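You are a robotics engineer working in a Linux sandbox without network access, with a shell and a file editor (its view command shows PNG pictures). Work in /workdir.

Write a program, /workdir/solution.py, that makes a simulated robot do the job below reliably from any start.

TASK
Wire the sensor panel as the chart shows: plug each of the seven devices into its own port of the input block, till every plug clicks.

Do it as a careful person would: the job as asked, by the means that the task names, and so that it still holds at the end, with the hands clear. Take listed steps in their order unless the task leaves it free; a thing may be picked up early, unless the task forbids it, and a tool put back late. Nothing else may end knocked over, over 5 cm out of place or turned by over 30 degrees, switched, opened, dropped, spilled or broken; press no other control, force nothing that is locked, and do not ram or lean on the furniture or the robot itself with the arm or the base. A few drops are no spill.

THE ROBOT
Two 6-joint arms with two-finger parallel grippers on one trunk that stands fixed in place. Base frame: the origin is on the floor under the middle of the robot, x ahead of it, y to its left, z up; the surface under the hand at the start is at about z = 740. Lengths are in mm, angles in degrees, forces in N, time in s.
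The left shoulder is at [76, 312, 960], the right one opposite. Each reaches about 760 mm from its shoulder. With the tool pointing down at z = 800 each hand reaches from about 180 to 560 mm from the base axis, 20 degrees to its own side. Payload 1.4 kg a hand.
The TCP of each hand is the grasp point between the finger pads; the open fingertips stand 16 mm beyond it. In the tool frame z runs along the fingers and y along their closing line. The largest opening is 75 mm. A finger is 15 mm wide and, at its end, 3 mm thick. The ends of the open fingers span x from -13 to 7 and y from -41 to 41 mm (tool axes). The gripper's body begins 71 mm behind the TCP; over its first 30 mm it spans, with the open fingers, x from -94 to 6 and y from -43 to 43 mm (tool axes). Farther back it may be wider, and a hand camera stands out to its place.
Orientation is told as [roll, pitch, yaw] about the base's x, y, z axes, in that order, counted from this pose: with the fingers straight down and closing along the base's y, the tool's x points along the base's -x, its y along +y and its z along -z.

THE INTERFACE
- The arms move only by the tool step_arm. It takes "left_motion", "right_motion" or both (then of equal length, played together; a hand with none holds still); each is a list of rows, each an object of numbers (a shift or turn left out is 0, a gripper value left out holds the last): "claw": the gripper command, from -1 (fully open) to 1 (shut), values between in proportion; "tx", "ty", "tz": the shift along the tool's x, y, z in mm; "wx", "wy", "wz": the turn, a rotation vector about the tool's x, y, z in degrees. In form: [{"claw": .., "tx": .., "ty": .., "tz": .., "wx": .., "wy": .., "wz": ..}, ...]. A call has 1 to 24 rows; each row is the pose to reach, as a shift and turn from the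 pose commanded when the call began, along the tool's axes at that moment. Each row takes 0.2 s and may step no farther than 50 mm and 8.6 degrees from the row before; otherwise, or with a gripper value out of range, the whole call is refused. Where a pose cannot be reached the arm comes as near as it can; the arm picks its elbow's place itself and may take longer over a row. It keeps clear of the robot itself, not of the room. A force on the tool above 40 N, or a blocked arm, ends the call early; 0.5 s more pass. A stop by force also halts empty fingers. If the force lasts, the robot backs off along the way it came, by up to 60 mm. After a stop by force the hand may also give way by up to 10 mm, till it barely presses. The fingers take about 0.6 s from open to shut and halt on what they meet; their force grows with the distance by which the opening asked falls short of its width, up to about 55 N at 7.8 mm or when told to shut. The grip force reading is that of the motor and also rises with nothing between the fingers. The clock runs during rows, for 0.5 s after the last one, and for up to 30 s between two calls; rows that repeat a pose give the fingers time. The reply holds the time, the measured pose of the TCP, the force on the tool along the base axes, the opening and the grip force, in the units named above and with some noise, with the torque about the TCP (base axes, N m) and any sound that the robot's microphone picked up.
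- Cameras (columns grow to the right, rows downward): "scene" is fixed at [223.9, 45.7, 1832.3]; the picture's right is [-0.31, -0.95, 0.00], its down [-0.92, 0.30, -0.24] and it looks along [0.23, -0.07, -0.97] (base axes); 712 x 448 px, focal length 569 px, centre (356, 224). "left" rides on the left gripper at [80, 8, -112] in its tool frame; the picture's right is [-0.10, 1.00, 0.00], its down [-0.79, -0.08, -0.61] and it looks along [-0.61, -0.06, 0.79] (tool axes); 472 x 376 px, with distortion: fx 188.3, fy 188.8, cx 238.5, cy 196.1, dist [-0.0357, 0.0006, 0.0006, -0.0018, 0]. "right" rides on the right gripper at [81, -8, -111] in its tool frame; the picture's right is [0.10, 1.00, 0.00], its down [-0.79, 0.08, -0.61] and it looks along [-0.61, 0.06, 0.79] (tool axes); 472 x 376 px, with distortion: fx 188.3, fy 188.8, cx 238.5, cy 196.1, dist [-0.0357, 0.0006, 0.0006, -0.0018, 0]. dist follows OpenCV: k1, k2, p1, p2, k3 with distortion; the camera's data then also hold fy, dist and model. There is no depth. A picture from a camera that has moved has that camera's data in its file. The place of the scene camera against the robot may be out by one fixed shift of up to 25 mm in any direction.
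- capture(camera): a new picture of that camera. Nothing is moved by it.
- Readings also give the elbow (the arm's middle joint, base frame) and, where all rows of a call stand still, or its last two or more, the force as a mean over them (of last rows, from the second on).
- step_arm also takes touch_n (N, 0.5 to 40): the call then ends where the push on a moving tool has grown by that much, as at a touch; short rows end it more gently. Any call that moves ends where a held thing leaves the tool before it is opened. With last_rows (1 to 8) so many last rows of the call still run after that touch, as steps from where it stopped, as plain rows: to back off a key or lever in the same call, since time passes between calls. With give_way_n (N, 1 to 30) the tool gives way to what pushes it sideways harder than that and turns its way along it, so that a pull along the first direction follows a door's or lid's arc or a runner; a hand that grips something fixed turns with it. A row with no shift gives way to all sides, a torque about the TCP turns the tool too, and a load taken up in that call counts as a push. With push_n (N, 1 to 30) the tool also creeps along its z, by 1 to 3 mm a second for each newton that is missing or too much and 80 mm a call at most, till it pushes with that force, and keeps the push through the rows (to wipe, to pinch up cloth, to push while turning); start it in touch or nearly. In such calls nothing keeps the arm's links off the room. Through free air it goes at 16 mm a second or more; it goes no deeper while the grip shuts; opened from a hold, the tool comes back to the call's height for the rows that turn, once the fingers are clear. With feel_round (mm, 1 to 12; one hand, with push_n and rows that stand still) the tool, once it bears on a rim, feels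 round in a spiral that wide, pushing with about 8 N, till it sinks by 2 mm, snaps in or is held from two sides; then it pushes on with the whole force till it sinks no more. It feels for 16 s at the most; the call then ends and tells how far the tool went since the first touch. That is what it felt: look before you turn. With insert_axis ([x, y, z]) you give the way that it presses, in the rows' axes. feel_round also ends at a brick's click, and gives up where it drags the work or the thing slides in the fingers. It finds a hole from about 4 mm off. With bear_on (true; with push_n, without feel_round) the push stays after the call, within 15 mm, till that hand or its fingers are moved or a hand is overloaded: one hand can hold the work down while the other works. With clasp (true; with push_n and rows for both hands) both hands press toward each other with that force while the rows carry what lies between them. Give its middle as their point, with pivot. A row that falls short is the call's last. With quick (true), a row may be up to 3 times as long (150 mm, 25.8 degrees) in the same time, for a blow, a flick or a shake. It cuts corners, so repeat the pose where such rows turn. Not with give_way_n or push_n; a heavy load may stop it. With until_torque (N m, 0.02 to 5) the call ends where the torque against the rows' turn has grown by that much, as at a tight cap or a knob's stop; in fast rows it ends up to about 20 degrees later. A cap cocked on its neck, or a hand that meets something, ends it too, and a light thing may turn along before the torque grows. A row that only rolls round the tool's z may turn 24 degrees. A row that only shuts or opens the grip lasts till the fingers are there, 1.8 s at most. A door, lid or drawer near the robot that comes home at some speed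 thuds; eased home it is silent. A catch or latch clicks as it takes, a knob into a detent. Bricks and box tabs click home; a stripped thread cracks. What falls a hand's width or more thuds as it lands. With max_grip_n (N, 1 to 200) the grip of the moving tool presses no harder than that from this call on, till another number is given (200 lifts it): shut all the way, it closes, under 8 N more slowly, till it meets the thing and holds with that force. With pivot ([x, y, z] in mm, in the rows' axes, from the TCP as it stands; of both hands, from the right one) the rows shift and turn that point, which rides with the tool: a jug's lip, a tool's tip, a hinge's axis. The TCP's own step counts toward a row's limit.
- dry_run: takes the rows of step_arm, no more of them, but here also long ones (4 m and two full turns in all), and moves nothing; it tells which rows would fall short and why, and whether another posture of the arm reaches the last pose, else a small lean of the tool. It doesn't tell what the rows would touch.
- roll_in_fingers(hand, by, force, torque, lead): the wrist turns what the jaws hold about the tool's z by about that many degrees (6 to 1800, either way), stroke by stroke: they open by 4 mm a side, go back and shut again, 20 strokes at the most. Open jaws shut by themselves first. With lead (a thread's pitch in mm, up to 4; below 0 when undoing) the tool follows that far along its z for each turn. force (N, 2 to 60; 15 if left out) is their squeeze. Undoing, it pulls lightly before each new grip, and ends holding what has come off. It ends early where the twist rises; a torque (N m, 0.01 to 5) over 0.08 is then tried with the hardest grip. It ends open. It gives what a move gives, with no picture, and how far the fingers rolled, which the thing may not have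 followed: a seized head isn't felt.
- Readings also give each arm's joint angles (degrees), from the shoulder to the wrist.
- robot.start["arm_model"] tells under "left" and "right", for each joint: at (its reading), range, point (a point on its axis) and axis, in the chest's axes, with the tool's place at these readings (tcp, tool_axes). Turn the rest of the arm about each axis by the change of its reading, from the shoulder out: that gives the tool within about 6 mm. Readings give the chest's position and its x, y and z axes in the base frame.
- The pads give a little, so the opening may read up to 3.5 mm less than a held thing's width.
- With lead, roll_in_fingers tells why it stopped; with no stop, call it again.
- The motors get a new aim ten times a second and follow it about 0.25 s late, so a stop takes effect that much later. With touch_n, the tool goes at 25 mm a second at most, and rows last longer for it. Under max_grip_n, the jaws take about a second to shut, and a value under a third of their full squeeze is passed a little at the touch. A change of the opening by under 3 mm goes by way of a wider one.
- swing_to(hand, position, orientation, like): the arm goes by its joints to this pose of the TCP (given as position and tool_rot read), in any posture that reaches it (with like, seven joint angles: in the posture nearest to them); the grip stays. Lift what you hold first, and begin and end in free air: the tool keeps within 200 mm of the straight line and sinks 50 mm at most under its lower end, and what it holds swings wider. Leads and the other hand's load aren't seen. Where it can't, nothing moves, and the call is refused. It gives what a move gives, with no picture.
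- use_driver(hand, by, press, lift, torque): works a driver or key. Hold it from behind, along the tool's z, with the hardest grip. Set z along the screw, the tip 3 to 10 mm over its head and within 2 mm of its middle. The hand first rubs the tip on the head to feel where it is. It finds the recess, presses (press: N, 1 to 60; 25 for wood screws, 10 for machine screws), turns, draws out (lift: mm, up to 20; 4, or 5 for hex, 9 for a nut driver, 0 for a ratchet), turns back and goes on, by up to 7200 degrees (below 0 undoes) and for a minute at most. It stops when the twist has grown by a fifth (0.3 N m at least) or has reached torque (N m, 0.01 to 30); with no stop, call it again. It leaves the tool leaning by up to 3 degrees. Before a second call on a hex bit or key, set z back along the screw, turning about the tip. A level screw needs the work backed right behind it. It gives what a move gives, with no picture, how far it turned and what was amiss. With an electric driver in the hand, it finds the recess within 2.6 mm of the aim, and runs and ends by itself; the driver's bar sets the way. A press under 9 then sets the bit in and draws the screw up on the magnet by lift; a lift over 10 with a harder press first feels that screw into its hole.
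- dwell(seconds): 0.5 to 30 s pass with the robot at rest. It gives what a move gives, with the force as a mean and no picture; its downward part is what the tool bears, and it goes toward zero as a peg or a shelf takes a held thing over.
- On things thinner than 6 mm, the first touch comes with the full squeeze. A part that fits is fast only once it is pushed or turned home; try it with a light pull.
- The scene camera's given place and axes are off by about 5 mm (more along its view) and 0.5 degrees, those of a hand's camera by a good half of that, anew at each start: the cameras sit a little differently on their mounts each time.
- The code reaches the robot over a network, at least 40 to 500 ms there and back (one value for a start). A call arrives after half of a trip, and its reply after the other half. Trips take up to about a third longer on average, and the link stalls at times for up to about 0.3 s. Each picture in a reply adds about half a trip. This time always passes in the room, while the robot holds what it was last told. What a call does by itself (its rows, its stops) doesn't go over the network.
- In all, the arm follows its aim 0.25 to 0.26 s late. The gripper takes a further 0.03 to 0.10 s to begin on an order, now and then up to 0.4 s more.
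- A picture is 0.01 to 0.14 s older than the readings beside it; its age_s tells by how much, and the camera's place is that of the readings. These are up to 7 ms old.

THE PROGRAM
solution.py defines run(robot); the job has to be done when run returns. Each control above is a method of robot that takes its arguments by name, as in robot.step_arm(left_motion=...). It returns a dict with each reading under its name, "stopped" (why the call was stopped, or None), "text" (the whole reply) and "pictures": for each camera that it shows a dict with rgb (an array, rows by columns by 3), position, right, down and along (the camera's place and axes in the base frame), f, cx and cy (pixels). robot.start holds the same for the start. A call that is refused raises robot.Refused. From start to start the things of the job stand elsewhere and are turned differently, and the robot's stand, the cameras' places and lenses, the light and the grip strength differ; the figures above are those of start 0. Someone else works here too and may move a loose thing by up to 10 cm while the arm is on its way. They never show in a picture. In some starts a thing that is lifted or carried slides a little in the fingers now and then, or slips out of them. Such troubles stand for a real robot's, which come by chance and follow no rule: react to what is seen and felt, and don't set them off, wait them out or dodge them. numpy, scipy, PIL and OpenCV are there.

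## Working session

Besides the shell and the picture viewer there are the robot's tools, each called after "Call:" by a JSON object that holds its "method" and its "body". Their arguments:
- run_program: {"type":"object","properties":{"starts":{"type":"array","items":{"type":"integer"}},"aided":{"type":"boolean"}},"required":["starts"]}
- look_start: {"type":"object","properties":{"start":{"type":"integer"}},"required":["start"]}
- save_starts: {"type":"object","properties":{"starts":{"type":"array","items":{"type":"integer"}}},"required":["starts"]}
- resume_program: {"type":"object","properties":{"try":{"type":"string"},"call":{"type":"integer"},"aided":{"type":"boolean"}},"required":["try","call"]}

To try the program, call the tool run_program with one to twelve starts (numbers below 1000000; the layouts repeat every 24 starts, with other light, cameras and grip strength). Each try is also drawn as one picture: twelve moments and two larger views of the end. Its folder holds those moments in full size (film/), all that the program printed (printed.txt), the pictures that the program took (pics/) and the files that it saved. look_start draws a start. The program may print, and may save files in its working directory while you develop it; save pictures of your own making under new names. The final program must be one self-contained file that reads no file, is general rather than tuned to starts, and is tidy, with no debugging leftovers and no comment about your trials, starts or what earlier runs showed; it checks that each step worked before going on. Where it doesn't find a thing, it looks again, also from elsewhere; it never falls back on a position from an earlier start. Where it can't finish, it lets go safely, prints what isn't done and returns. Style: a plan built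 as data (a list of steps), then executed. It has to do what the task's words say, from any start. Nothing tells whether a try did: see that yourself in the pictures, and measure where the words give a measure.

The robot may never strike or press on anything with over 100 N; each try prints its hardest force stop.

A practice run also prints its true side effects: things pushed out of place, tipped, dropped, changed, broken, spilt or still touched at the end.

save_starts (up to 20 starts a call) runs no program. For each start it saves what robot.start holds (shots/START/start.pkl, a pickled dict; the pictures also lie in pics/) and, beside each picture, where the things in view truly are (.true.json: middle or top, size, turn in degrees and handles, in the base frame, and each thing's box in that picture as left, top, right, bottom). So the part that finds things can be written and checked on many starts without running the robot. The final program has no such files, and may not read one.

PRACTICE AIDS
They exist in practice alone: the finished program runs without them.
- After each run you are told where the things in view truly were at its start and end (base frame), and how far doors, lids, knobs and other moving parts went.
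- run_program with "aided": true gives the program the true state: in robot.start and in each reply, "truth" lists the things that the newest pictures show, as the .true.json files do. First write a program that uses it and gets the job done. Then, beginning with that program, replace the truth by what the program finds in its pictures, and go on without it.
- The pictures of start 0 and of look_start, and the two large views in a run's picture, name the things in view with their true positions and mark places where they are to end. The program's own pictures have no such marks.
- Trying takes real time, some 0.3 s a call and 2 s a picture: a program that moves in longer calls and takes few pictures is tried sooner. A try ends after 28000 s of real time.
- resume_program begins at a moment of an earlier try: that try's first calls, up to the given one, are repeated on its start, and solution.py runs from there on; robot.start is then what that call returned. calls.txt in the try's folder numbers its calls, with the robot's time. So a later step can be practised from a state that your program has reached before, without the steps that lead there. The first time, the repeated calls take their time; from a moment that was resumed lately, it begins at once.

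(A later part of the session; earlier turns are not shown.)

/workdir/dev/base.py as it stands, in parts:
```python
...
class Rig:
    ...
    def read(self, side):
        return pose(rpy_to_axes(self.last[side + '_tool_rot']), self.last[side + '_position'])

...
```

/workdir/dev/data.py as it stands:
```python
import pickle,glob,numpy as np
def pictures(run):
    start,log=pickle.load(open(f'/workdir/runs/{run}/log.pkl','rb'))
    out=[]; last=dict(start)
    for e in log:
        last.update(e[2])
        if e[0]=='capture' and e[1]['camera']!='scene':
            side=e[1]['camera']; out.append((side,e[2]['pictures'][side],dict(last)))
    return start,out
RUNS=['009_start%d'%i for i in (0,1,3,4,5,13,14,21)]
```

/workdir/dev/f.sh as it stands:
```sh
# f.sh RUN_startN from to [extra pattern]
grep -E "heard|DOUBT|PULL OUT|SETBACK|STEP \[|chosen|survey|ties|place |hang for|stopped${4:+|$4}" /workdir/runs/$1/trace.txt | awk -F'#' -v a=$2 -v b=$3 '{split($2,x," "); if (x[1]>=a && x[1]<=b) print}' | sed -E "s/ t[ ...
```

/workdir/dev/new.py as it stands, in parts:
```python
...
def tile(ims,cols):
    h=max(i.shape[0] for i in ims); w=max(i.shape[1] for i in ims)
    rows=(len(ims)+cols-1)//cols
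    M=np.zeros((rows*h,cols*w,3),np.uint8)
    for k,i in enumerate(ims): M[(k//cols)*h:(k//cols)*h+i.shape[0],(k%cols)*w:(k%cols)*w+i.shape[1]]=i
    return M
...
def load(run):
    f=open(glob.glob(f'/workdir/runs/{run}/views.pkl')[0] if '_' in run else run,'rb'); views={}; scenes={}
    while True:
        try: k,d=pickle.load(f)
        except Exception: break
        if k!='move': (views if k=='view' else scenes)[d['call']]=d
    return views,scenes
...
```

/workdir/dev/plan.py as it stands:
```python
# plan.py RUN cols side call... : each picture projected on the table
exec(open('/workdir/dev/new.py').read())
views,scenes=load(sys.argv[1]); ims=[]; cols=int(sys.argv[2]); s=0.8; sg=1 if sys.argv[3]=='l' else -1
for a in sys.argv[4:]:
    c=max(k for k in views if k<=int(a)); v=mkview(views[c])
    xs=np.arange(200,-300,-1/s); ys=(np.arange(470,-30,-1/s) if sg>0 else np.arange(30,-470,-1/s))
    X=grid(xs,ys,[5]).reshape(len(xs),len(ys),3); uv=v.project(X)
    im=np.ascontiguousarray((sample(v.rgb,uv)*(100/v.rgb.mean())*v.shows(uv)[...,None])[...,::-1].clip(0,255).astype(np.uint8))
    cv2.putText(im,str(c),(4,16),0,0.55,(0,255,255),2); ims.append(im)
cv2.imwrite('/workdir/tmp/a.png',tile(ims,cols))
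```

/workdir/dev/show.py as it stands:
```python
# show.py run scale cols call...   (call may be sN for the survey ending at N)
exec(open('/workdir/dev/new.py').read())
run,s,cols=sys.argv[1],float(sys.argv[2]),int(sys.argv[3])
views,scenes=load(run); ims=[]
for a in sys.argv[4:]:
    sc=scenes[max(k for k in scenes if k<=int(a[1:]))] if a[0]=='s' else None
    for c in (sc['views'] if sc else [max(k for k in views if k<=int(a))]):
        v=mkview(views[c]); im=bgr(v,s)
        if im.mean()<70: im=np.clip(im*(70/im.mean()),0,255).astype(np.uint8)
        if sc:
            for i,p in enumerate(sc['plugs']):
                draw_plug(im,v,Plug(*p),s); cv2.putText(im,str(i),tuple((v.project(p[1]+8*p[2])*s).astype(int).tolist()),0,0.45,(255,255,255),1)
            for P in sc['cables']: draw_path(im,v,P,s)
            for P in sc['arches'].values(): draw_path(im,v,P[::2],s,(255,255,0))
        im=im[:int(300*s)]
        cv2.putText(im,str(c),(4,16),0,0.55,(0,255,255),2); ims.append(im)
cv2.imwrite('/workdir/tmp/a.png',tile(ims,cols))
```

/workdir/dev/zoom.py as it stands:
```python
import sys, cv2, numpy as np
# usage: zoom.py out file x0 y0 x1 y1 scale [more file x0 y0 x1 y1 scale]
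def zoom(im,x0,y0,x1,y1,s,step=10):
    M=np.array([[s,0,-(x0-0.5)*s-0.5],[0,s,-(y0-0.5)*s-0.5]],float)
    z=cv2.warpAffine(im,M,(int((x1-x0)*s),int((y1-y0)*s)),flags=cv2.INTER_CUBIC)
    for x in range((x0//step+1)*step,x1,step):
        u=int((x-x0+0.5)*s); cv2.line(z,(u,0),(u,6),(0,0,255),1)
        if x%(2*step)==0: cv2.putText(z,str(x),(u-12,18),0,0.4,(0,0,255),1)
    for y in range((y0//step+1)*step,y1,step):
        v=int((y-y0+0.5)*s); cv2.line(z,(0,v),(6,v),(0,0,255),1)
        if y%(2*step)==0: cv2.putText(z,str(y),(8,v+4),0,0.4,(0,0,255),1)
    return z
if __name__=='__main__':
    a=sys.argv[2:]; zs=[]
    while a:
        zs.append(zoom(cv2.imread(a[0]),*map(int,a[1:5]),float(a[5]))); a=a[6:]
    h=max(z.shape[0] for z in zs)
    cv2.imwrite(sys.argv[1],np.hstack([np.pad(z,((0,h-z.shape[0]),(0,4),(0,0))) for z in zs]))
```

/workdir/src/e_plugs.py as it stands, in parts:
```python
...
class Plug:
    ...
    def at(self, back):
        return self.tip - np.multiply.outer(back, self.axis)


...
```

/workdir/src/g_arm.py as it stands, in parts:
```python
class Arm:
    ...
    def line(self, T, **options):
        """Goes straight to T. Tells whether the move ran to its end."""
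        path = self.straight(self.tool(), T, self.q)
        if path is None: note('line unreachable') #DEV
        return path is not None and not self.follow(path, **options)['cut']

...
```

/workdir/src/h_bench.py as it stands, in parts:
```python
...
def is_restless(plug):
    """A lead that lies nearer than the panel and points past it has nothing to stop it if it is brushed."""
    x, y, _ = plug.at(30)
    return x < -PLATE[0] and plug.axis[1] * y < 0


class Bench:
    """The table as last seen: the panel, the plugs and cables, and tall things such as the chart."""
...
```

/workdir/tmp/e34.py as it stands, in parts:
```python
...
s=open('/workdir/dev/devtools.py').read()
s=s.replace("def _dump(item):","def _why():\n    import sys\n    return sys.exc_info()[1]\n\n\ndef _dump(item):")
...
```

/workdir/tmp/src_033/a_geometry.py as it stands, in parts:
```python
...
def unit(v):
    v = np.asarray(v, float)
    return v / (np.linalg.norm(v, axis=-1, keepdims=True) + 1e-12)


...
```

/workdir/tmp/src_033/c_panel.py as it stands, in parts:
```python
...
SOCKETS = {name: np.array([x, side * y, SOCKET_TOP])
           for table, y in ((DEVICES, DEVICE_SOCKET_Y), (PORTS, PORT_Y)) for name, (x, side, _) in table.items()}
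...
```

View /workdir/tmp/a.png

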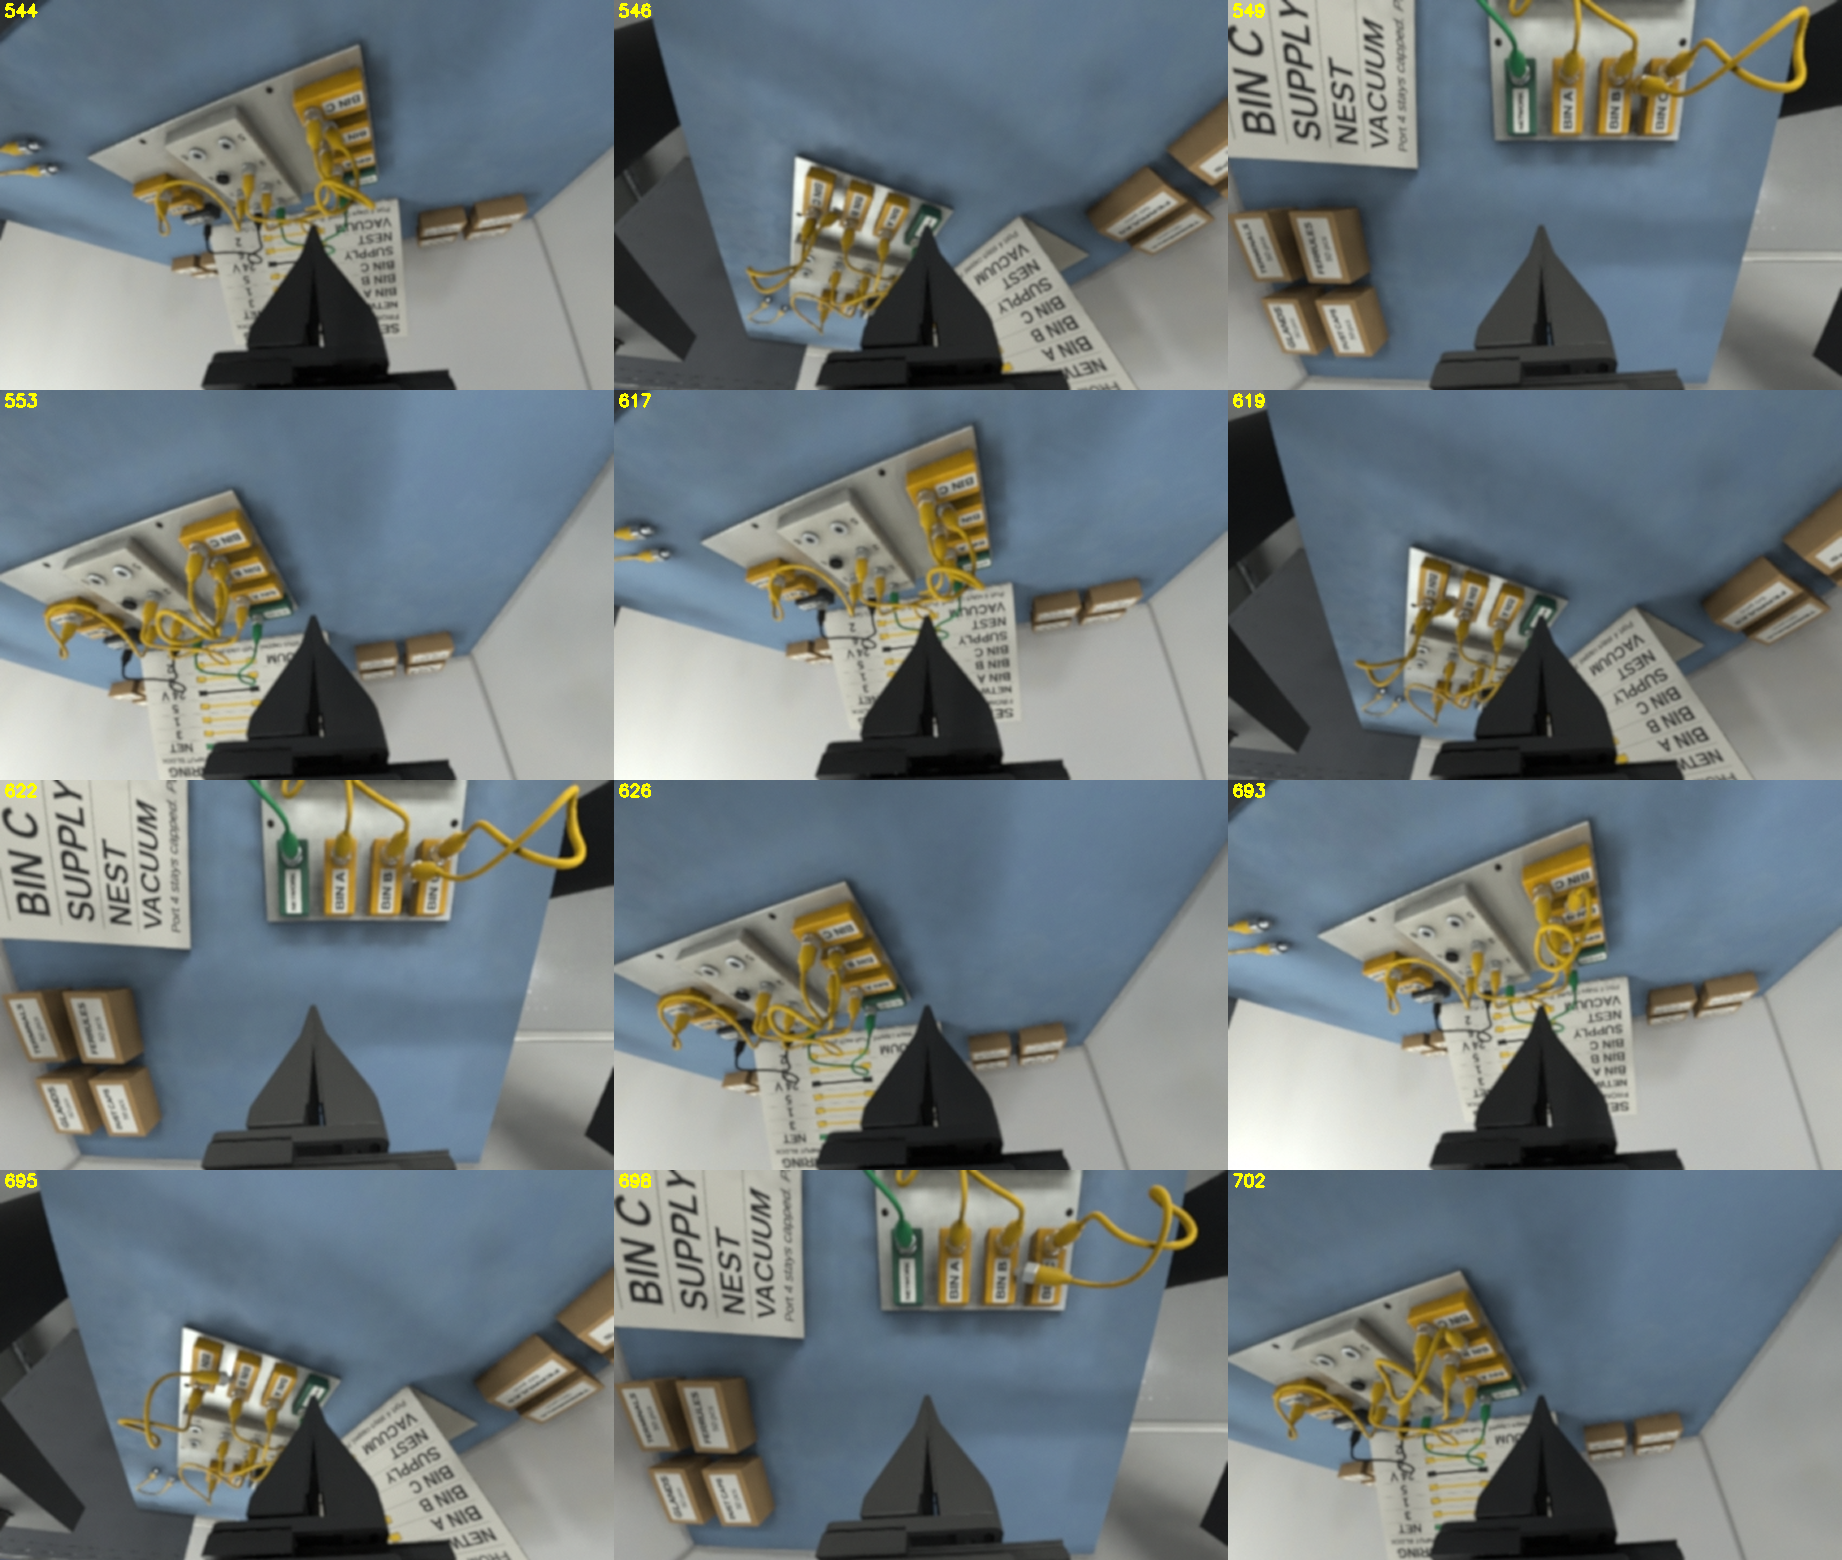

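```bash
cd /workdir && W=300 bash dev/f.sh 033_start48 190 290 "choices|at grip|refit"; python3 dev/show.py 033_start48 1.3 3 s205 213 234 256 276
```

```text
#190 right F [-15.7,-6.1,21.7] gap 14.1 [heard: snap]
#205 survey [(0,b,0.84,-62,-207,8,148,0),(1,y,0.76,35,-218,8,97,0),(2,y,0.71,-10,-219,8,97,0)] {(1,2): 0.92,(2,1): 0.93}
#205 === STEP [24 V]
#205 ties [(([ -62,-207, 8.]),0.44)]
#205 choices [(([ -62,-207.]),([63, 0, 0,32.]),0.8)]
#205 chosen [63. 0. 0. 32.]
#207 refit [0.24 0.1 0. ] 0 0 0.87 0.71
#209 refit [-0.24 0.45 0. ] -1 0 0.72 0.72
#213 at grip,tool off [ 0.4 1.3 12.9] tips 12.9
#213 SETBACK 24 V a finger stands on something
#227 survey [(0,b,0.84,-60,-208,8,145,0),(1,y,0.76,34,-218,8,97,0),(2,y,0.72,-10,-218,8,97,0)] {(1,2): 0.93,(2,1): 0.93}
#227 === STEP [24 V]
#227 ties [(([ -60,-208, 8.]),0.42)]
#227 choices [(([ -60,-208.]),([59,-8, 0,32.]),7.1)]
#227 chosen [59. -8. 0. 32.]
#229 refit [0.27 0.04 0. ] 1 0 0.88 0.74
#231 refit [0.03 0.34 0. ] -1 0 0.75 0.75
#234 at grip,tool off [-1.3 -0.4 10.5] tips 10.7
#234 SETBACK 24 V a finger stands on something
#248 survey [(0,b,0.86,-64,-207,8,147,0),(1,y,0.76,34,-218,8,98,0),(2,y,0.72,-9,-219,8,98,0)] {(1,2): 0.92,(2,1): 0.93}
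#248 === STEP [24 V]
#248 ties [(([ -64,-207, 8.]),0.45)]
#248 choices [(([ -64,-207.]),([67, 8, 0,32.]),12.5)]
#248 chosen [67. 8. 0. 32.]
#250 refit [0.18 0.33 0. ] 0 0 0.86 0.65
#252 refit [ 0.06 -0.15 0. ] -1 0 0.69 0.69
#256 at grip,tool off [ 3.5 1.4 11.1] tips 11.2
#256 SETBACK 24 V a finger stands on something
#269 survey [(0,b,0.84,-57,-209,8,142,0),(1,y,0.76,34,-218,8,98,0),(2,y,0.72,-9,-218,8,100,0)] {(SUPPLY,0): 0.64,(1,2): 0.92,(2,1): 0.94}
#269 === STEP [24 V]
#269 ties [(([ -57,-209, 8.]),1.07)]
#269 choices [(([ -57,-209.]),([ 59, -8,-10, 32.]),14.5)]
#269 chosen [ 59. -8. -10. 32.]
#271 refit [0.36 0.12 0. ] 0 0 0.88 0.73
#273 refit [-0.03 0.04 0. ] -1 0 0.74 0.74
#276 at grip,tool off [ 1. -0.2 8.7] tips 8.8
#276 SETBACK 24 V a finger stands on something
#290 survey [(0,b,0.84,-55,-209,8,143,0),(1,y,0.76,34,-218,8,97,0),(2,y,0.71,-5,-218,8,102,0)] {(0,SUPPLY): 0.64,(SUPPLY,0): 0.65,(1,2): 0.92,(2,1): 0.92}
#290 DOUBT {SUPPLY} empty []
#290 === STEP [SUPPLY]
#290 PULL OUT SUPPLY
```

View /workdir/tmp/a.png

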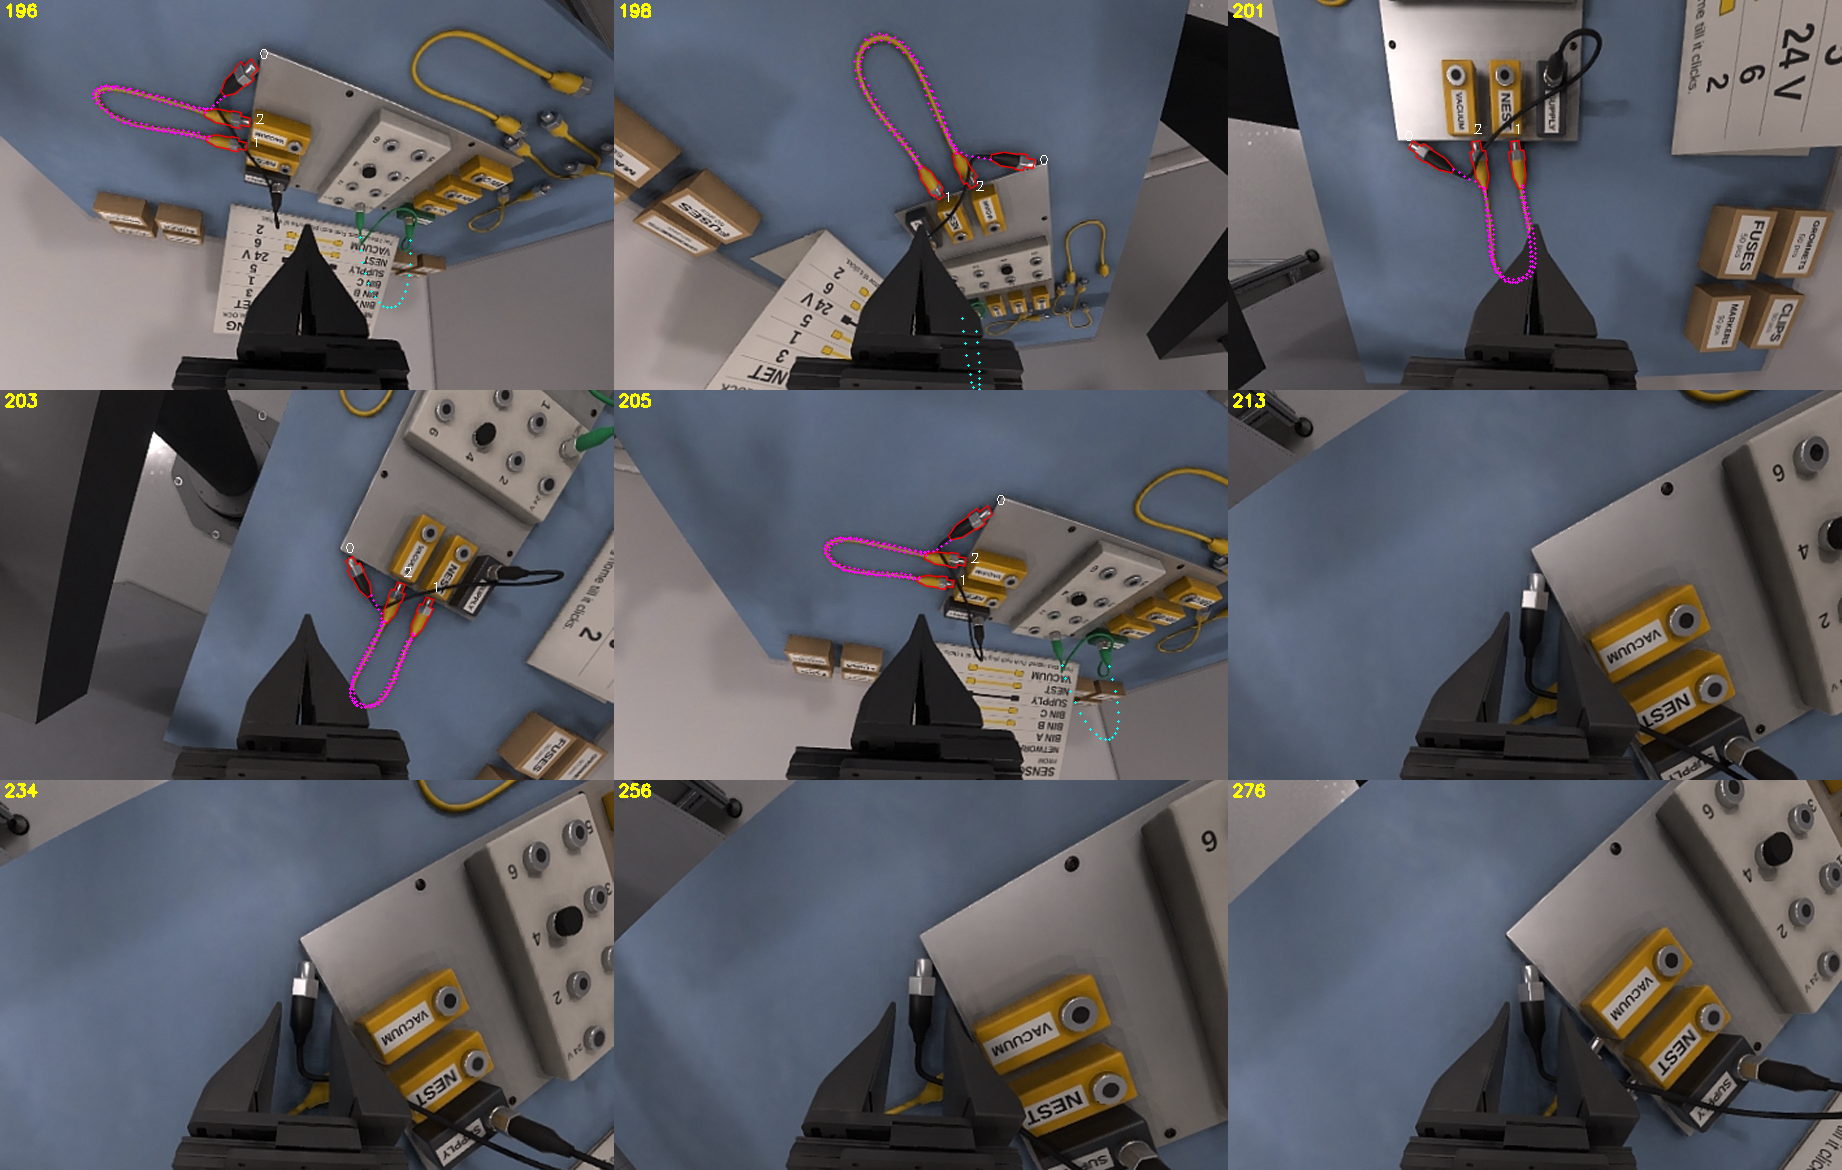

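```bash
cd /workdir && W=330 bash dev/f.sh 033_start48 0 206 | grep -E "survey|STEP|SETBACK|place|hang"; echo; W=330 bash dev/f.sh 033_start53 0 445 | grep -E "survey|STEP|SETBACK|place|hang"
```

```text
#30 survey [(0,g,0.45,104,216,8,-57,0),(1,g,0.43,141,237,8,-59,0),(2,y,0.65,8,260,8,-112,0),(3,y,0.62,48,244,9,-111,-3),(4,y,0.71,-115,175,8,-101,0),(5,y,0.75,-156,183,8,-101,0),(6,y,0.59,-133,283,8,-81,0),(7,y,0.7,-176,275,8,-80,0)] {(0,1): 0.67,(1,0): 0.68,(2,3): 0.59,(3,2): 0.62,(4,5): 0.79,(6,5): 0.49}
#30 === STEP [NETWORK]
#40 best place cost 35.6
#40 hang for [-59. 253. 8.] radius 250.0 give 0 [-19. -33. 125. 36. 65. -15.]
#72 survey [(0,g,0.61,-67,242,12,140,-12),(1,y,0.73,-115,171,8,-107,0),(2,y,0.6,-132,280,8,-79,0),(3,y,0.72,-176,275,8,-80,0),(4,y,0.68,-55,278,8,-171,0),(5,y,0.69,-35,254,8,-129,0),(6,y,0.76,-158,169,8,-102,0)] {(1,6): 0.74,(2,3): 0.37,(3,2): 0.35,(4,5): 0.81,(5,4): 0.81,(6,1): 0.75}
#72 === STEP [NET]
#111 survey [(0,b,0.83,125,-214,8,97,0),(1,b,0.8,83,-220,8,96,0),(2,y,0.76,37,-254,8,91,0),(3,y,0.77,-5,-254,8,91,0),(4,y,0.8,-157,-175,8,95,0),(5,y,0.74,-115,-171,8,96,0)] {(0,1): 0.92,(1,0): 0.93,(2,3): 0.73,(3,2): 0.73,(4,5): 0.94,(5,4): 0.93}
#111 === STEP [SUPPLY]
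#121 best place cost 31.5
#121 hang for [ -71. -239. 8.] radius 250.0 give 0 [ 10. -41. 127. 37. 88. 1.]
#125 SETBACK SUPPLY the plug has moved in the fingers
#125 best place cost 10.5
#125 place [ -34. -295. 8.] 100 0
#140 survey [(0,b,0.78,-71,-281,8,-144,0),(1,b,0.84,-34,-295,8,95,0),(2,y,0.75,-115,-165,8,98,0),(3,y,0.72,35,-218,8,98,0),(4,y,0.75,-10,-218,8,98,0),(5,y,0.82,-158,-169,8,98,0)] {(0,1): 0.9,(1,0): 0.85,(2,5): 0.84,(3,4): 0.88,(4,3): 0.88,(5,2): 0.84}
#140 === STEP [SUPPLY]
#149 SETBACK SUPPLY the plug is not in the fingers
#162 survey [(0,b,0.82,-72,-281,8,-143,0),(1,b,0.69,-15,-313,8,107,0),(2,y,0.73,-115,-165,8,98,0),(3,y,0.81,-158,-169,8,98,0),(4,y,0.7,35,-218,8,99,0),(5,y,0.75,-10,-218,8,99,0)] {(0,1): 0.88,(1,0): 0.8,(2,3): 0.83,(3,2): 0.83,(4,5): 0.85,(5,4): 0.85}
#162 === STEP [SUPPLY]
#171 best place cost 32.5
#171 hang for [ -71. -239. 8.] radius 250.0 give 0 [ 10. -47. 135. 27. 89. 1.]
#205 survey [(0,b,0.84,-62,-207,8,148,0),(1,y,0.76,35,-218,8,97,0),(2,y,0.71,-10,-219,8,97,0)] {(1,2): 0.92,(2,1): 0.93}
#205 === STEP [24 V]

#33 survey [(0,g,0.6,115,291,8,-97,0),(1,g,0.58,157,286,8,-99,0),(2,y,0.74,-3,218,8,-80,0),(3,y,0.79,-164,122,8,-99,0),(4,y,0.78,-47,254,8,-91,0),(5,y,0.73,38,225,8,-80,0),(6,y,0.73,-89,254,8,-92,0),(7,y,0.78,-123,116,8,-99,0)] {(0,1): 0.7,(1,0): 0.69,(2,5): 0.86,(3,7): 0.9,(4,5): 0.82,(5,4): 0.82,(5,2): 0.9,(6,4): 0.75,(7,3): 0
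#33 === STEP [NETWORK]
#45 best place cost 64.1
#45 hang for [-91. 206. 8.] radius 250.0 give 0 [ 26. -51. 137. 30. 105. 7.]
#78 survey [(0,g,0.7,-82,204,15,149,-20),(1,y,0.81,-123,114,8,-99,0),(2,y,0.8,-47,254,8,-91,0),(3,y,0.81,-164,122,8,-98,0),(4,y,0.67,-4,218,8,-78,0),(5,y,0.76,-89,254,8,-90,0),(6,y,0.65,19,219,8,-89,0)] {(0,NETWORK): 0.76,(NETWORK,0): 0.74,(1,3): 0.8,(3,1): 0.82,(4,6): 0.93,(5,2): 0.83,(6,2): 0.88,(6,4): 0.92}
#78 === STEP [NET]
#118 survey [(0,b,0.76,98,-256,8,62,0),(1,b,0.77,131,-280,8,58,0),(2,y,0.74,37,-254,8,90,0),(3,y,0.81,-131,-242,8,91,0),(4,y,0.81,-173,-243,8,89,0),(5,y,0.76,-5,-254,8,90,0),(6,y,0.72,-170,-91,8,-88,0),(7,y,0.73,-148,-92,8,-99,0)] {(0,1): 0.81,(1,0): 0.81,(2,5): 0.72,(3,4): 0.73,(4,3): 0.74,(5,2): 0.72,(6,7): 0.56,(7,6): 0.55}
#118 === STEP [SUPPLY]
#128 best place cost 17.2
#128 hang for [ -45. -266. 8.] radius 250.0 give 0 [-15. -30. 123. 33. 70. -16.]
#133 SETBACK SUPPLY the plug has moved in the fingers
#133 best place cost 8.3
#133 place [ -66. -295. 8.] 100 0
#148 survey [(0,b,0.61,-43,-288,10,75,9),(1,b,0.55,-66,-292,8,-124,0),(2,b,0.36,12,-239,8,0,11),(3,y,0.81,-178,-206,8,117,0),(4,y,0.8,-130,-196,8,116,0),(5,y,0.73,-170,-91,8,-88,0),(6,y,0.75,3,-215,8,9,0),(7,y,0.73,-148,-92,8,-100,0),(8,y,0.72,11,-254,8,12,0)] {(0,2): 0.4,(1,0): 0.8,(3,4): 0.8,(5,7): 0.58,(7,5): 0.57,(8,6): 0.73
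#148 === STEP [SUPPLY]
#158 best place cost 36.0
#158 hang for [ -71. -239. 8.] radius 250.0 give 0 [ -8. -48. 137. 26. 75. -8.]
#188 survey [(0,b,0.71,-118,-195,11,-142,1),(1,y,0.64,182,-197,8,12,0),(2,y,0.78,-170,-91,8,-88,0),(3,y,0.84,-139,-160,8,108,0),(4,y,0.65,178,-293,8,-18,0),(5,y,0.77,-147,-92,8,-99,0),(6,y,0.83,-189,-177,8,109,0)] {(0,SUPPLY): 0.83,(SUPPLY,0): 0.74,(1,4): 0.78,(2,5): 0.78,(3,6): 0.78,(4,1): 0.78,(5,2): 0.79,(6,3): 0.8}
#188 === STEP [24 V]
#227 survey [(0,y,0.79,-84,259,8,-86,0),(1,y,0.77,-47,254,8,-91,0),(2,y,0.68,-4,218,8,-79,0),(3,y,0.68,19,218,8,-89,0)] {(0,1): 0.74,(1,3): 0.82,(2,3): 0.89,(3,1): 0.83,(3,2): 0.86}
#227 === STEP [BIN B]
#236 best place cost 5.3
#236 hang for [-141. 266. 8.] radius 205.0 give -20 [ 6. -30. 111. 64. 88. -2.]
#262 survey [(0,y,0.79,-92,231,9,163,-2),(1,y,0.64,20,218,8,-91,0),(2,y,0.59,-5,218,8,-75,0)] {(0,BIN B): 0.9,(1,2): 0.93,(2,1): 0.91,(BIN B,0): 0.86}
#262 === STEP [1]
#299 survey [(0,y,0.83,-191,-169,8,111,0),(1,y,0.7,182,-196,8,12,0),(2,y,0.81,-141,-157,8,105,0),(3,y,0.66,178,-293,8,-19,0),(4,y,0.73,-170,-91,8,-88,0),(5,y,0.74,-147,-92,8,-100,0)] {(0,2): 0.92,(1,3): 0.82,(2,0): 0.93,(3,1): 0.81,(4,5): 0.57,(5,4): 0.56}
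#299 === STEP [VACUUM]
#308 best place cost 4.0
#308 hang for [ -56. -306. 8.] radius 250.0 give 0 [-27. -21. 117. 34. 60. -23.]
#336 survey [(0,y,0.65,182,-196,8,12,0),(1,y,0.8,-19,-293,8,-115,0),(2,y,0.77,-170,-91,8,-87,0),(3,y,0.65,178,-293,8,-18,0),(4,y,0.78,-147,-92,8,-99,0)] {(0,3): 0.79,(1,VACUUM): 0.87,(2,4): 0.81,(3,0): 0.79,(4,2): 0.78}
#336 === STEP [2]
#374 survey [(0,y,0.7,-5,218,8,-76,0),(1,y,0.69,20,218,8,-90,0)] {(0,1): 0.89,(1,0): 0.88}
#374 === STEP [BIN A]
#385 best place cost 4.3
#385 hang for [-62. 287. 8.] radius 250.0 give 0 [-16. -30. 123. 35. 69. -13.]
#411 survey [(0,y,0.8,-64,255,12,115,-12)] {}
#411 === STEP [3]
#445 survey [] {}
#445 === STEP [BIN C]
#445 SETBACK BIN C no plug can be taken
```

```bash
cd /workdir && grep -E "^#(16[2-9]|1[78][0-9]|19[0-6]) " runs/033_start48/trace.txt | grep -E "look|hang|STEP|route" | cut -c1-90; python3 dev/plan.py 033_start48 4 r 162 164 166 170 174 176 180 186 196 198 203 205
```

```text
#162 t384 c68 look right share 0.70 surprise [-0.37  0.49  0.22  0.08  0.01  0.04]
#162 t384 c75 === STEP ['SUPPLY']
#164 t396 c76 look right share 0.80 surprise [ 0.83  0.28 -0.1   0.06 -0.13 -0.1 ]
#166 t398 c76 look right share 0.81 surprise [ 0.65 -0.13 -0.    0.09 -0.11 -0.18]
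#168 t400 c77 look right share 0.82 surprise [ 0.32 -0.1  -0.14  0.08 -0.03 -0.07]
#171 t404 c77 look right share 0.78 surprise [ 0.23 -0.02 -0.13 -0.   -0.03  0.01]
#171 t404 c77 hang for [ -71. -239.    8.] radius 250.0 give 0 [ 10. -47. 135.  27.  89.  
#175 t420 c79 look right share 0.54 surprise [ 0.96 -0.67 -0.29  0.06  0.07 -0.06]
#177 t422 c79 look right share 0.58 surprise [-0.56 -0.12  0.    0.11 -0.03  0.01]
#183 t433 c80 look right share 0.62 surprise [ 1.1  0.2 -0.1 -0.   0.  -0. ]
#186 t440 c80 look right share 0.56 surprise [ 0.93  0.95 -0.32  0.22 -0.03  0.06]
#188 t443 c80 look right share 0.54 surprise [0.41 0.16 0.05 0.12 0.1  0.04]
#196 t458 c80 look right share 0.70 surprise [-0.27  0.3  -0.24 -0.05  0.07  0.01]
```

View /workdir/tmp/a.png

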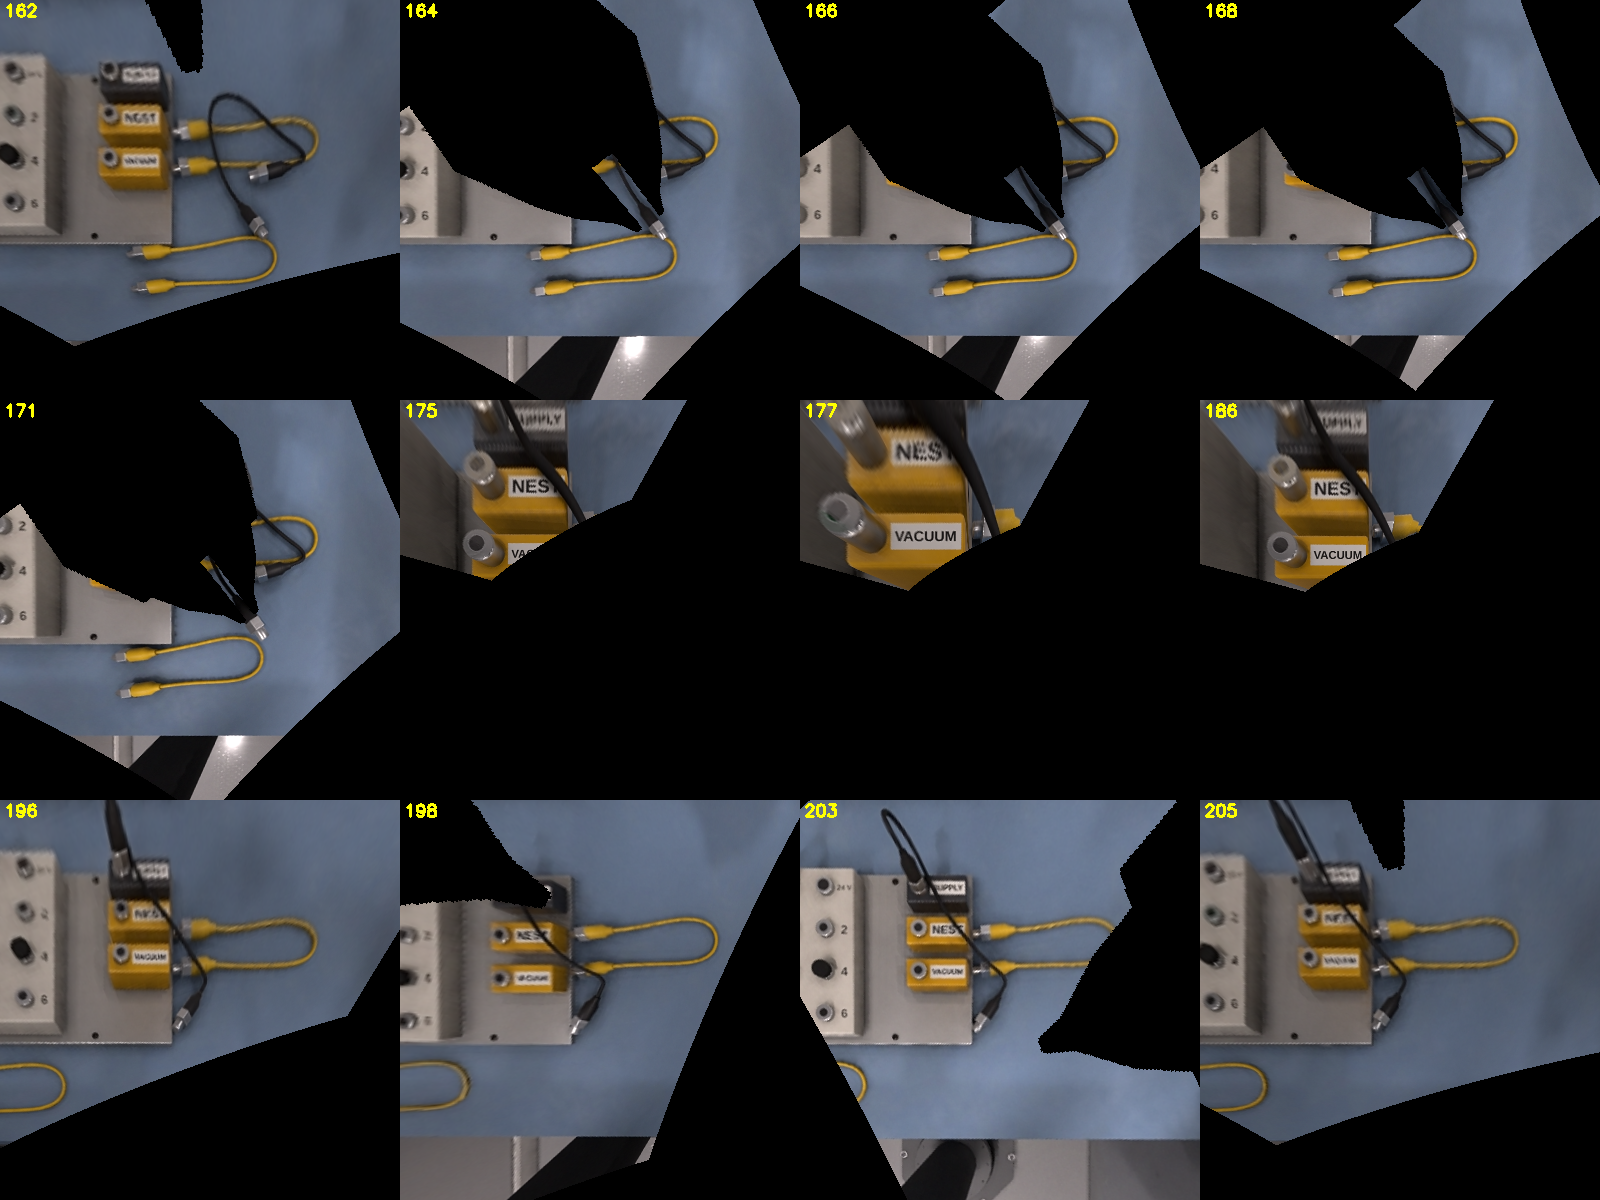

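```bash
cd /workdir && cat > tmp/w2.py <<'EOF'
exec(open('/workdir/dev/new.py').read())
import re
for d in sorted(glob.glob('/workdir/runs/03[123]*')):
    run=d.split('/')[-1]; views,scenes=load(run); n=int(run.split('start')[1])
    for side,sg in (('left',1),('right',-1)):
        scs=[s for s in scenes.values() if s['side']==side]
        if not scs: continue
        sc=scs[0]; top=sc['top']; edge=Bench.XS[np.flatnonzero(top[:,np.abs(Bench.YS-sg*200)<60].mean(1)>0.5)[0]]
        P=[Plug(*p) for p in sc['plugs']]; R=[p for p in P if is_restless(p)]
        if not R: continue
        mid=np.mean([p.at(30) for p in R],0); ax=unit(np.mean([p.axis for p in R],0)); near=min(p.at(30)[0] for p in R)
        way=(near-edge)/-ax[0] if ax[0]<0 else np.inf
        # did it move before its first use
        first=next((s for s in scs if len([k for k in s['plugged'] if SOCKETS[k][1]*sg>0])>=2),None)
        mv=''
        if first:
            Q=[Plug(*p) for p in first['plugs']]
            mv=[int(min([np.linalg.norm(q.at(30)-p.at(30)) for q in Q]+[999])) for p in R]
        print(run,'L',n%24,side,'edge',edge,'n',len(R),'mid',mid[:2].round(),'near',round(near),'to edge deg',round(math.degrees(math.asin(-ax[0]))),'way',np.round(way),'moved',mv)
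EOF
python3 tmp/w2.py | sort -k3,3n -k4,4
```

```text
031_start24 L 0 left edge -220.0 n 4 mid [-144.  226.] near -174 to edge deg 0 way 10488.0 moved [0, 0, 0, 0]
033_start48 L 0 left edge -220.0 n 4 mid [-145.  226.] near -175 to edge deg 1 way 3318.0 moved [23, 28, 3, 0]
031_start24 L 0 right edge -220.0 n 2 mid [-136. -170.] near -157 to edge deg 5 way 717.0 moved [0, 0]
033_start48 L 0 right edge -220.0 n 2 mid [-136. -170.] near -158 to edge deg 6 way 626.0 moved [153, 114]
031_start25 L 1 left edge -220.0 n 4 mid [-141.  193.] near -173 to edge deg -5 way inf moved [0, 0, 0, 0]
033_start49 L 1 left edge -220.0 n 4 mid [-141.  194.] near -173 to edge deg -5 way inf moved [24, 1, 21, 3]
031_start25 L 1 right edge -220.0 n 2 mid [-138. -268.] near -159 to edge deg -7 way inf moved [0, 0]
033_start49 L 1 right edge -220.0 n 2 mid [-138. -268.] near -159 to edge deg -7 way inf moved [0, 0]
031_start26 L 2 left edge -220.0 n 2 mid [-158.  136.] near -178 to edge deg -3 way inf moved [0, 0]
033_start50 L 2 left edge -220.0 n 2 mid [-158.  135.] near -179 to edge deg -4 way inf moved [0, 0]
031_start26 L 2 right edge -220.0 n 2 mid [-124. -243.] near -143 to edge deg 30 way 156.0 moved [106, 147]
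033_start50 L 2 right edge -220.0 n 2 mid [-125. -243.] near -143 to edge deg 29 way 157.0 moved [0, 0]
031_start27 L 3 left edge -220.0 n 4 mid [-140.  234.] near -164 to edge deg -10 way inf moved [2, 0, 0, 0]
033_start51 L 3 left edge -220.0 n 4 mid [-140.  233.] near -164 to edge deg -9 way inf moved [0, 0, 0, 0]
031_start27 L 3 right edge -220.0 n 2 mid [-146. -142.] near -166 to edge deg -10 way inf moved [0, 0]
033_start51 L 3 right edge -220.0 n 2 mid [-146. -142.] near -167 to edge deg -10 way inf moved [0, 0]
031_start28 L 4 left edge -220.0 n 2 mid [-175.  248.] near -196 to edge deg 2 way 564.0 moved [0, 0]
033_start52 L 4 left edge -220.0 n 2 mid [-175.  248.] near -196 to edge deg 2 way 687.0 moved [0, 0]
031_start28 L 4 right edge -220.0 n 2 mid [-151. -197.] near -171 to edge deg 18 way 158.0 moved [0, 0]
033_start52 L 4 right edge -216.0 n 2 mid [-151. -197.] near -171 to edge deg 18 way 144.0 moved [0, 0]
031_start29 L 5 left edge -224.0 n 2 mid [-144.  116.] near -165 to edge deg 9 way 376.0 moved [138, 126]
033_start53 L 5 left edge -220.0 n 2 mid [-144.  116.] near -165 to edge deg 9 way 368.0 moved [158, 147]
031_start29 L 5 right edge -220.0 n 2 mid [-153. -239.] near -174 to edge deg 0 way 10993.0 moved [0, 0]
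033_start53 L 5 right edge -220.0 n 2 mid [-152. -239.] near -173 to edge deg 0 way inf moved [85, 75]
031_start30 L 6 left edge -220.0 n 2 mid [-161.  206.] near -182 to edge deg -8 way inf moved [0, 0]
033_start54 L 6 left edge -220.0 n 2 mid [-161.  206.] near -182 to edge deg -8 way inf moved [0, 0]
031_start30 L 6 right edge -220.0 n 2 mid [-162. -261.] near -181 to edge deg -20 way inf moved [0, 0]
033_start54 L 6 right edge -220.0 n 2 mid [-162. -261.] near -181 to edge deg -19 way inf moved [0, 0]
031_start31 L 7 left edge -216.0 n 2 mid [-174.  196.] near -195 to edge deg -5 way inf moved [0, 0]
033_start55 L 7 left edge -220.0 n 2 mid [-174.  196.] near -194 to edge deg -5 way inf moved [0, 0]
031_start31 L 7 right edge -220.0 n 2 mid [-129. -250.] near -149 to edge deg -17 way inf moved [0, 0]
033_start55 L 7 right edge -220.0 n 2 mid [-129. -250.] near -149 to edge deg -17 way inf moved [0, 0]
031_start32 L 8 left edge -220.0 n 4 mid [-146.  206.] near -168 to edge deg -18 way inf moved [0, 0, 0, 0]
033_start56 L 8 left edge -220.0 n 4 mid [-146.  206.] near -168 to edge deg -19 way inf moved [0, 0, 0, 0]
031_start32 L 8 right edge -220.0 n 1 mid [-119. -264.] near -119 to edge deg -9 way inf moved [0]
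033_start56 L 8 right edge -220.0 n 1 mid [-118. -264.] near -118 to edge deg -8 way inf moved [51]
031_start33 L 9 left edge -220.0 n 4 mid [-155.  235.] near -177 to edge deg 4 way 615.0 moved [0, 1, 7, 0]
033_start57 L 9 left edge -220.0 n 4 mid [-154.  235.] near -177 to edge deg 3 way 713.0 moved [0, 1, 0, 0]
031_start33 L 9 right edge -220.0 n 2 mid [-160. -184.] near -181 to edge deg -9 way inf moved [0, 0]
033_start57 L 9 right edge -220.0 n 2 mid [-161. -184.] near -182 to edge deg -10 way inf moved [0, 0]
031_start34 L 10 left edge -220.0 n 2 mid [-146.  170.] near -167 to edge deg 11 way 274.0 moved [0, 0]
033_start58 L 10 left edge -220.0 n 2 mid [-146.  170.] near -167 to edge deg 11 way 271.0 moved [16, 8]
031_start34 L 10 right edge -220.0 n 2 mid [-145. -114.] near -164 to edge deg -30 way inf moved [0, 0]
033_start58 L 10 right edge -220.0 n 2 mid [-146. -114.] near -164 to edge deg -30 way inf moved [0, 0]
031_start35 L 11 left edge -220.0 n 2 mid [-158.  198.] near -179 to edge deg -14 way inf moved [0, 0]
033_start59 L 11 left edge -220.0 n 2 mid [-158.  197.] near -178 to edge deg -13 way inf moved [0, 0]
031_start35 L 11 right edge -220.0 n 2 mid [-156. -229.] near -176 to edge deg -15 way inf moved [0, 0]
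033_start59 L 11 right edge -220.0 n 2 mid [-157. -228.] near -177 to edge deg -16 way inf moved [0, 0]
032_start36 L 12 left edge -224.0 n 3 mid [-134.  185.] near -157 to edge deg 18 way 222.0 moved [28, 49, 40]
032_start36 L 12 right edge -220.0 n 2 mid [-160. -152.] near -179 to edge deg -26 way inf moved [0, 0]
032_start37 L 13 left edge -220.0 n 4 mid [-135.  205.] near -163 to edge deg 3 way 1071.0 moved [0, 0, 3, 0]
032_start37 L 13 right edge -220.0 n 1 mid [-128. -254.] near -128 to edge deg 16 way 335.0 moved [27]
032_start38 L 14 left edge -220.0 n 4 mid [-163.  219.] near -187 to edge deg -1 way inf moved [0, 108, 84, 0]
032_start38 L 14 right edge -220.0 n 2 mid [-167. -260.] near -188 to edge deg 10 way 185.0 moved [0, 0]
032_start39 L 15 left edge -220.0 n 2 mid [-169.  279.] near -189 to edge deg -10 way inf moved [0, 0]
032_start39 L 15 right edge -220.0 n 1 mid [-127. -276.] near -127 to edge deg 21 way 257.0 moved [34]
032_start40 L 16 left edge -220.0 n 2 mid [-170.  225.] near -191 to edge deg -6 way inf moved [0, 0]
032_start40 L 16 right edge -224.0 n 2 mid [-160. -234.] near -178 to edge deg 29 way 94.0 moved [51, 55]
032_start41 L 17 left edge -220.0 n 2 mid [-143.  133.] near -163 to edge deg -18 way inf moved [0, 0]
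032_start42 L 18 left edge -220.0 n 2 mid [-160.  243.] near -181 to edge deg -11 way inf moved [0, 0]
032_start42 L 18 right edge -216.0 n 2 mid [-168. -217.] near -189 to edge deg 13 way 126.0 moved [0, 0]
032_start43 L 19 left edge -220.0 n 2 mid [-153.  292.] near -174 to edge deg 10 way 255.0 moved [86, 119]
032_start43 L 19 right edge -220.0 n 2 mid [-164. -261.] near -184 to edge deg -2 way inf moved [0, 0]
032_start44 L 20 left edge -220.0 n 4 mid [-161.  236.] near -197 to edge deg -9 way inf moved [0, 0, 0, 0]
032_start44 L 20 right edge -220.0 n 1 mid [-126. -229.] near -126 to edge deg -27 way inf moved [0]
032_start45 L 21 left edge -224.0 n 2 mid [-170.  278.] near -191 to edge deg -3 way inf moved [0, 0]
032_start45 L 21 right edge -220.0 n 2 mid [-142. -237.] near -161 to edge deg 21 way 165.0 moved [0, 0]
032_start46 L 22 left edge -220.0 n 4 mid [-129.  217.] near -159 to edge deg 0 way 60222.0 moved [3, 0, 0, 7]
032_start46 L 22 right edge -220.0 n 1 mid [-118. -268.] near -118 to edge deg 10 way 564.0 moved [0]
032_start47 L 23 left edge -220.0 n 2 mid [-167.  126.] near -187 to edge deg -7 way inf moved [0, 0]
032_start47 L 23 right edge -220.0 n 2 mid [-169. -194.] near -189 to edge deg -9 way inf moved [0, 0]
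```

```bash
cd /workdir && cat > tmp/w3.py <<'EOF'
exec(open('/workdir/dev/new.py').read())
cv2.setNumThreads(1)
cases=[('033_start50','right'),('033_start52','right'),('033_start53','left'),('033_start58','left'),('032_start36','left'),('032_start37','right'),('032_start38','right'),('032_start39','right'),('032_start40','right'),('032_start42','right'),('032_start43','left'),('032_start45','right')]
ims=[]
for run,side in cases:
    views,scenes=load(run); sg=1 if side=='left' else -1
    scs=[s for s in scenes.values() if s['side']==side]
    after=next(s for s in scs if len([k for k in s['plugged'] if SOCKETS[k][1]*sg>0])>=2)
    mid=next(s for s in scs if len([k for k in s['plugged'] if SOCKETS[k][1]*sg>0])>=1)
    s=0.55; im=np.full((int(520*s),int(560*s),3),255,np.uint8)
    def px(P): P=np.atleast_2d(P); return np.c_[(sg*P[:,1]+60)*s,(260-P[:,0])*s].round().astype(np.int32)
    cv2.polylines(im,[px(np.array([[104,0,0],[104,184*sg,0],[-104,184*sg,0],[-104,0,0]]))],False,(0,0,0),1); cv2.line(im,(0,int(480*s)),(999,int(480*s)),(0,0,0),1)
    for sc,col,w in ((scs[0],(200,200,200),3),(mid,(255,100,0),1),(after,(0,0,255),1)):
        for p,c in zip(sc['plugs'],sc['cables']):
            p=Plug(*p); cc=col if p.colour=='yellow' or w==3 else (0,160,0)
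            cv2.polylines(im,[px(p.at(np.array([0,54])))],False,cc,w+2); cv2.circle(im,tuple(px(p.tip)[0].tolist()),4,cc,-1); cv2.polylines(im,[px(c)],False,cc,w)
    cv2.putText(im,run[-2:]+side[0],(4,16),0,0.55,(0,0,0),2); ims.append(im)
cv2.imwrite('/workdir/tmp/a.png',tile(ims,4))
EOF
python3 tmp/w3.py
```

```text
(no output)
```

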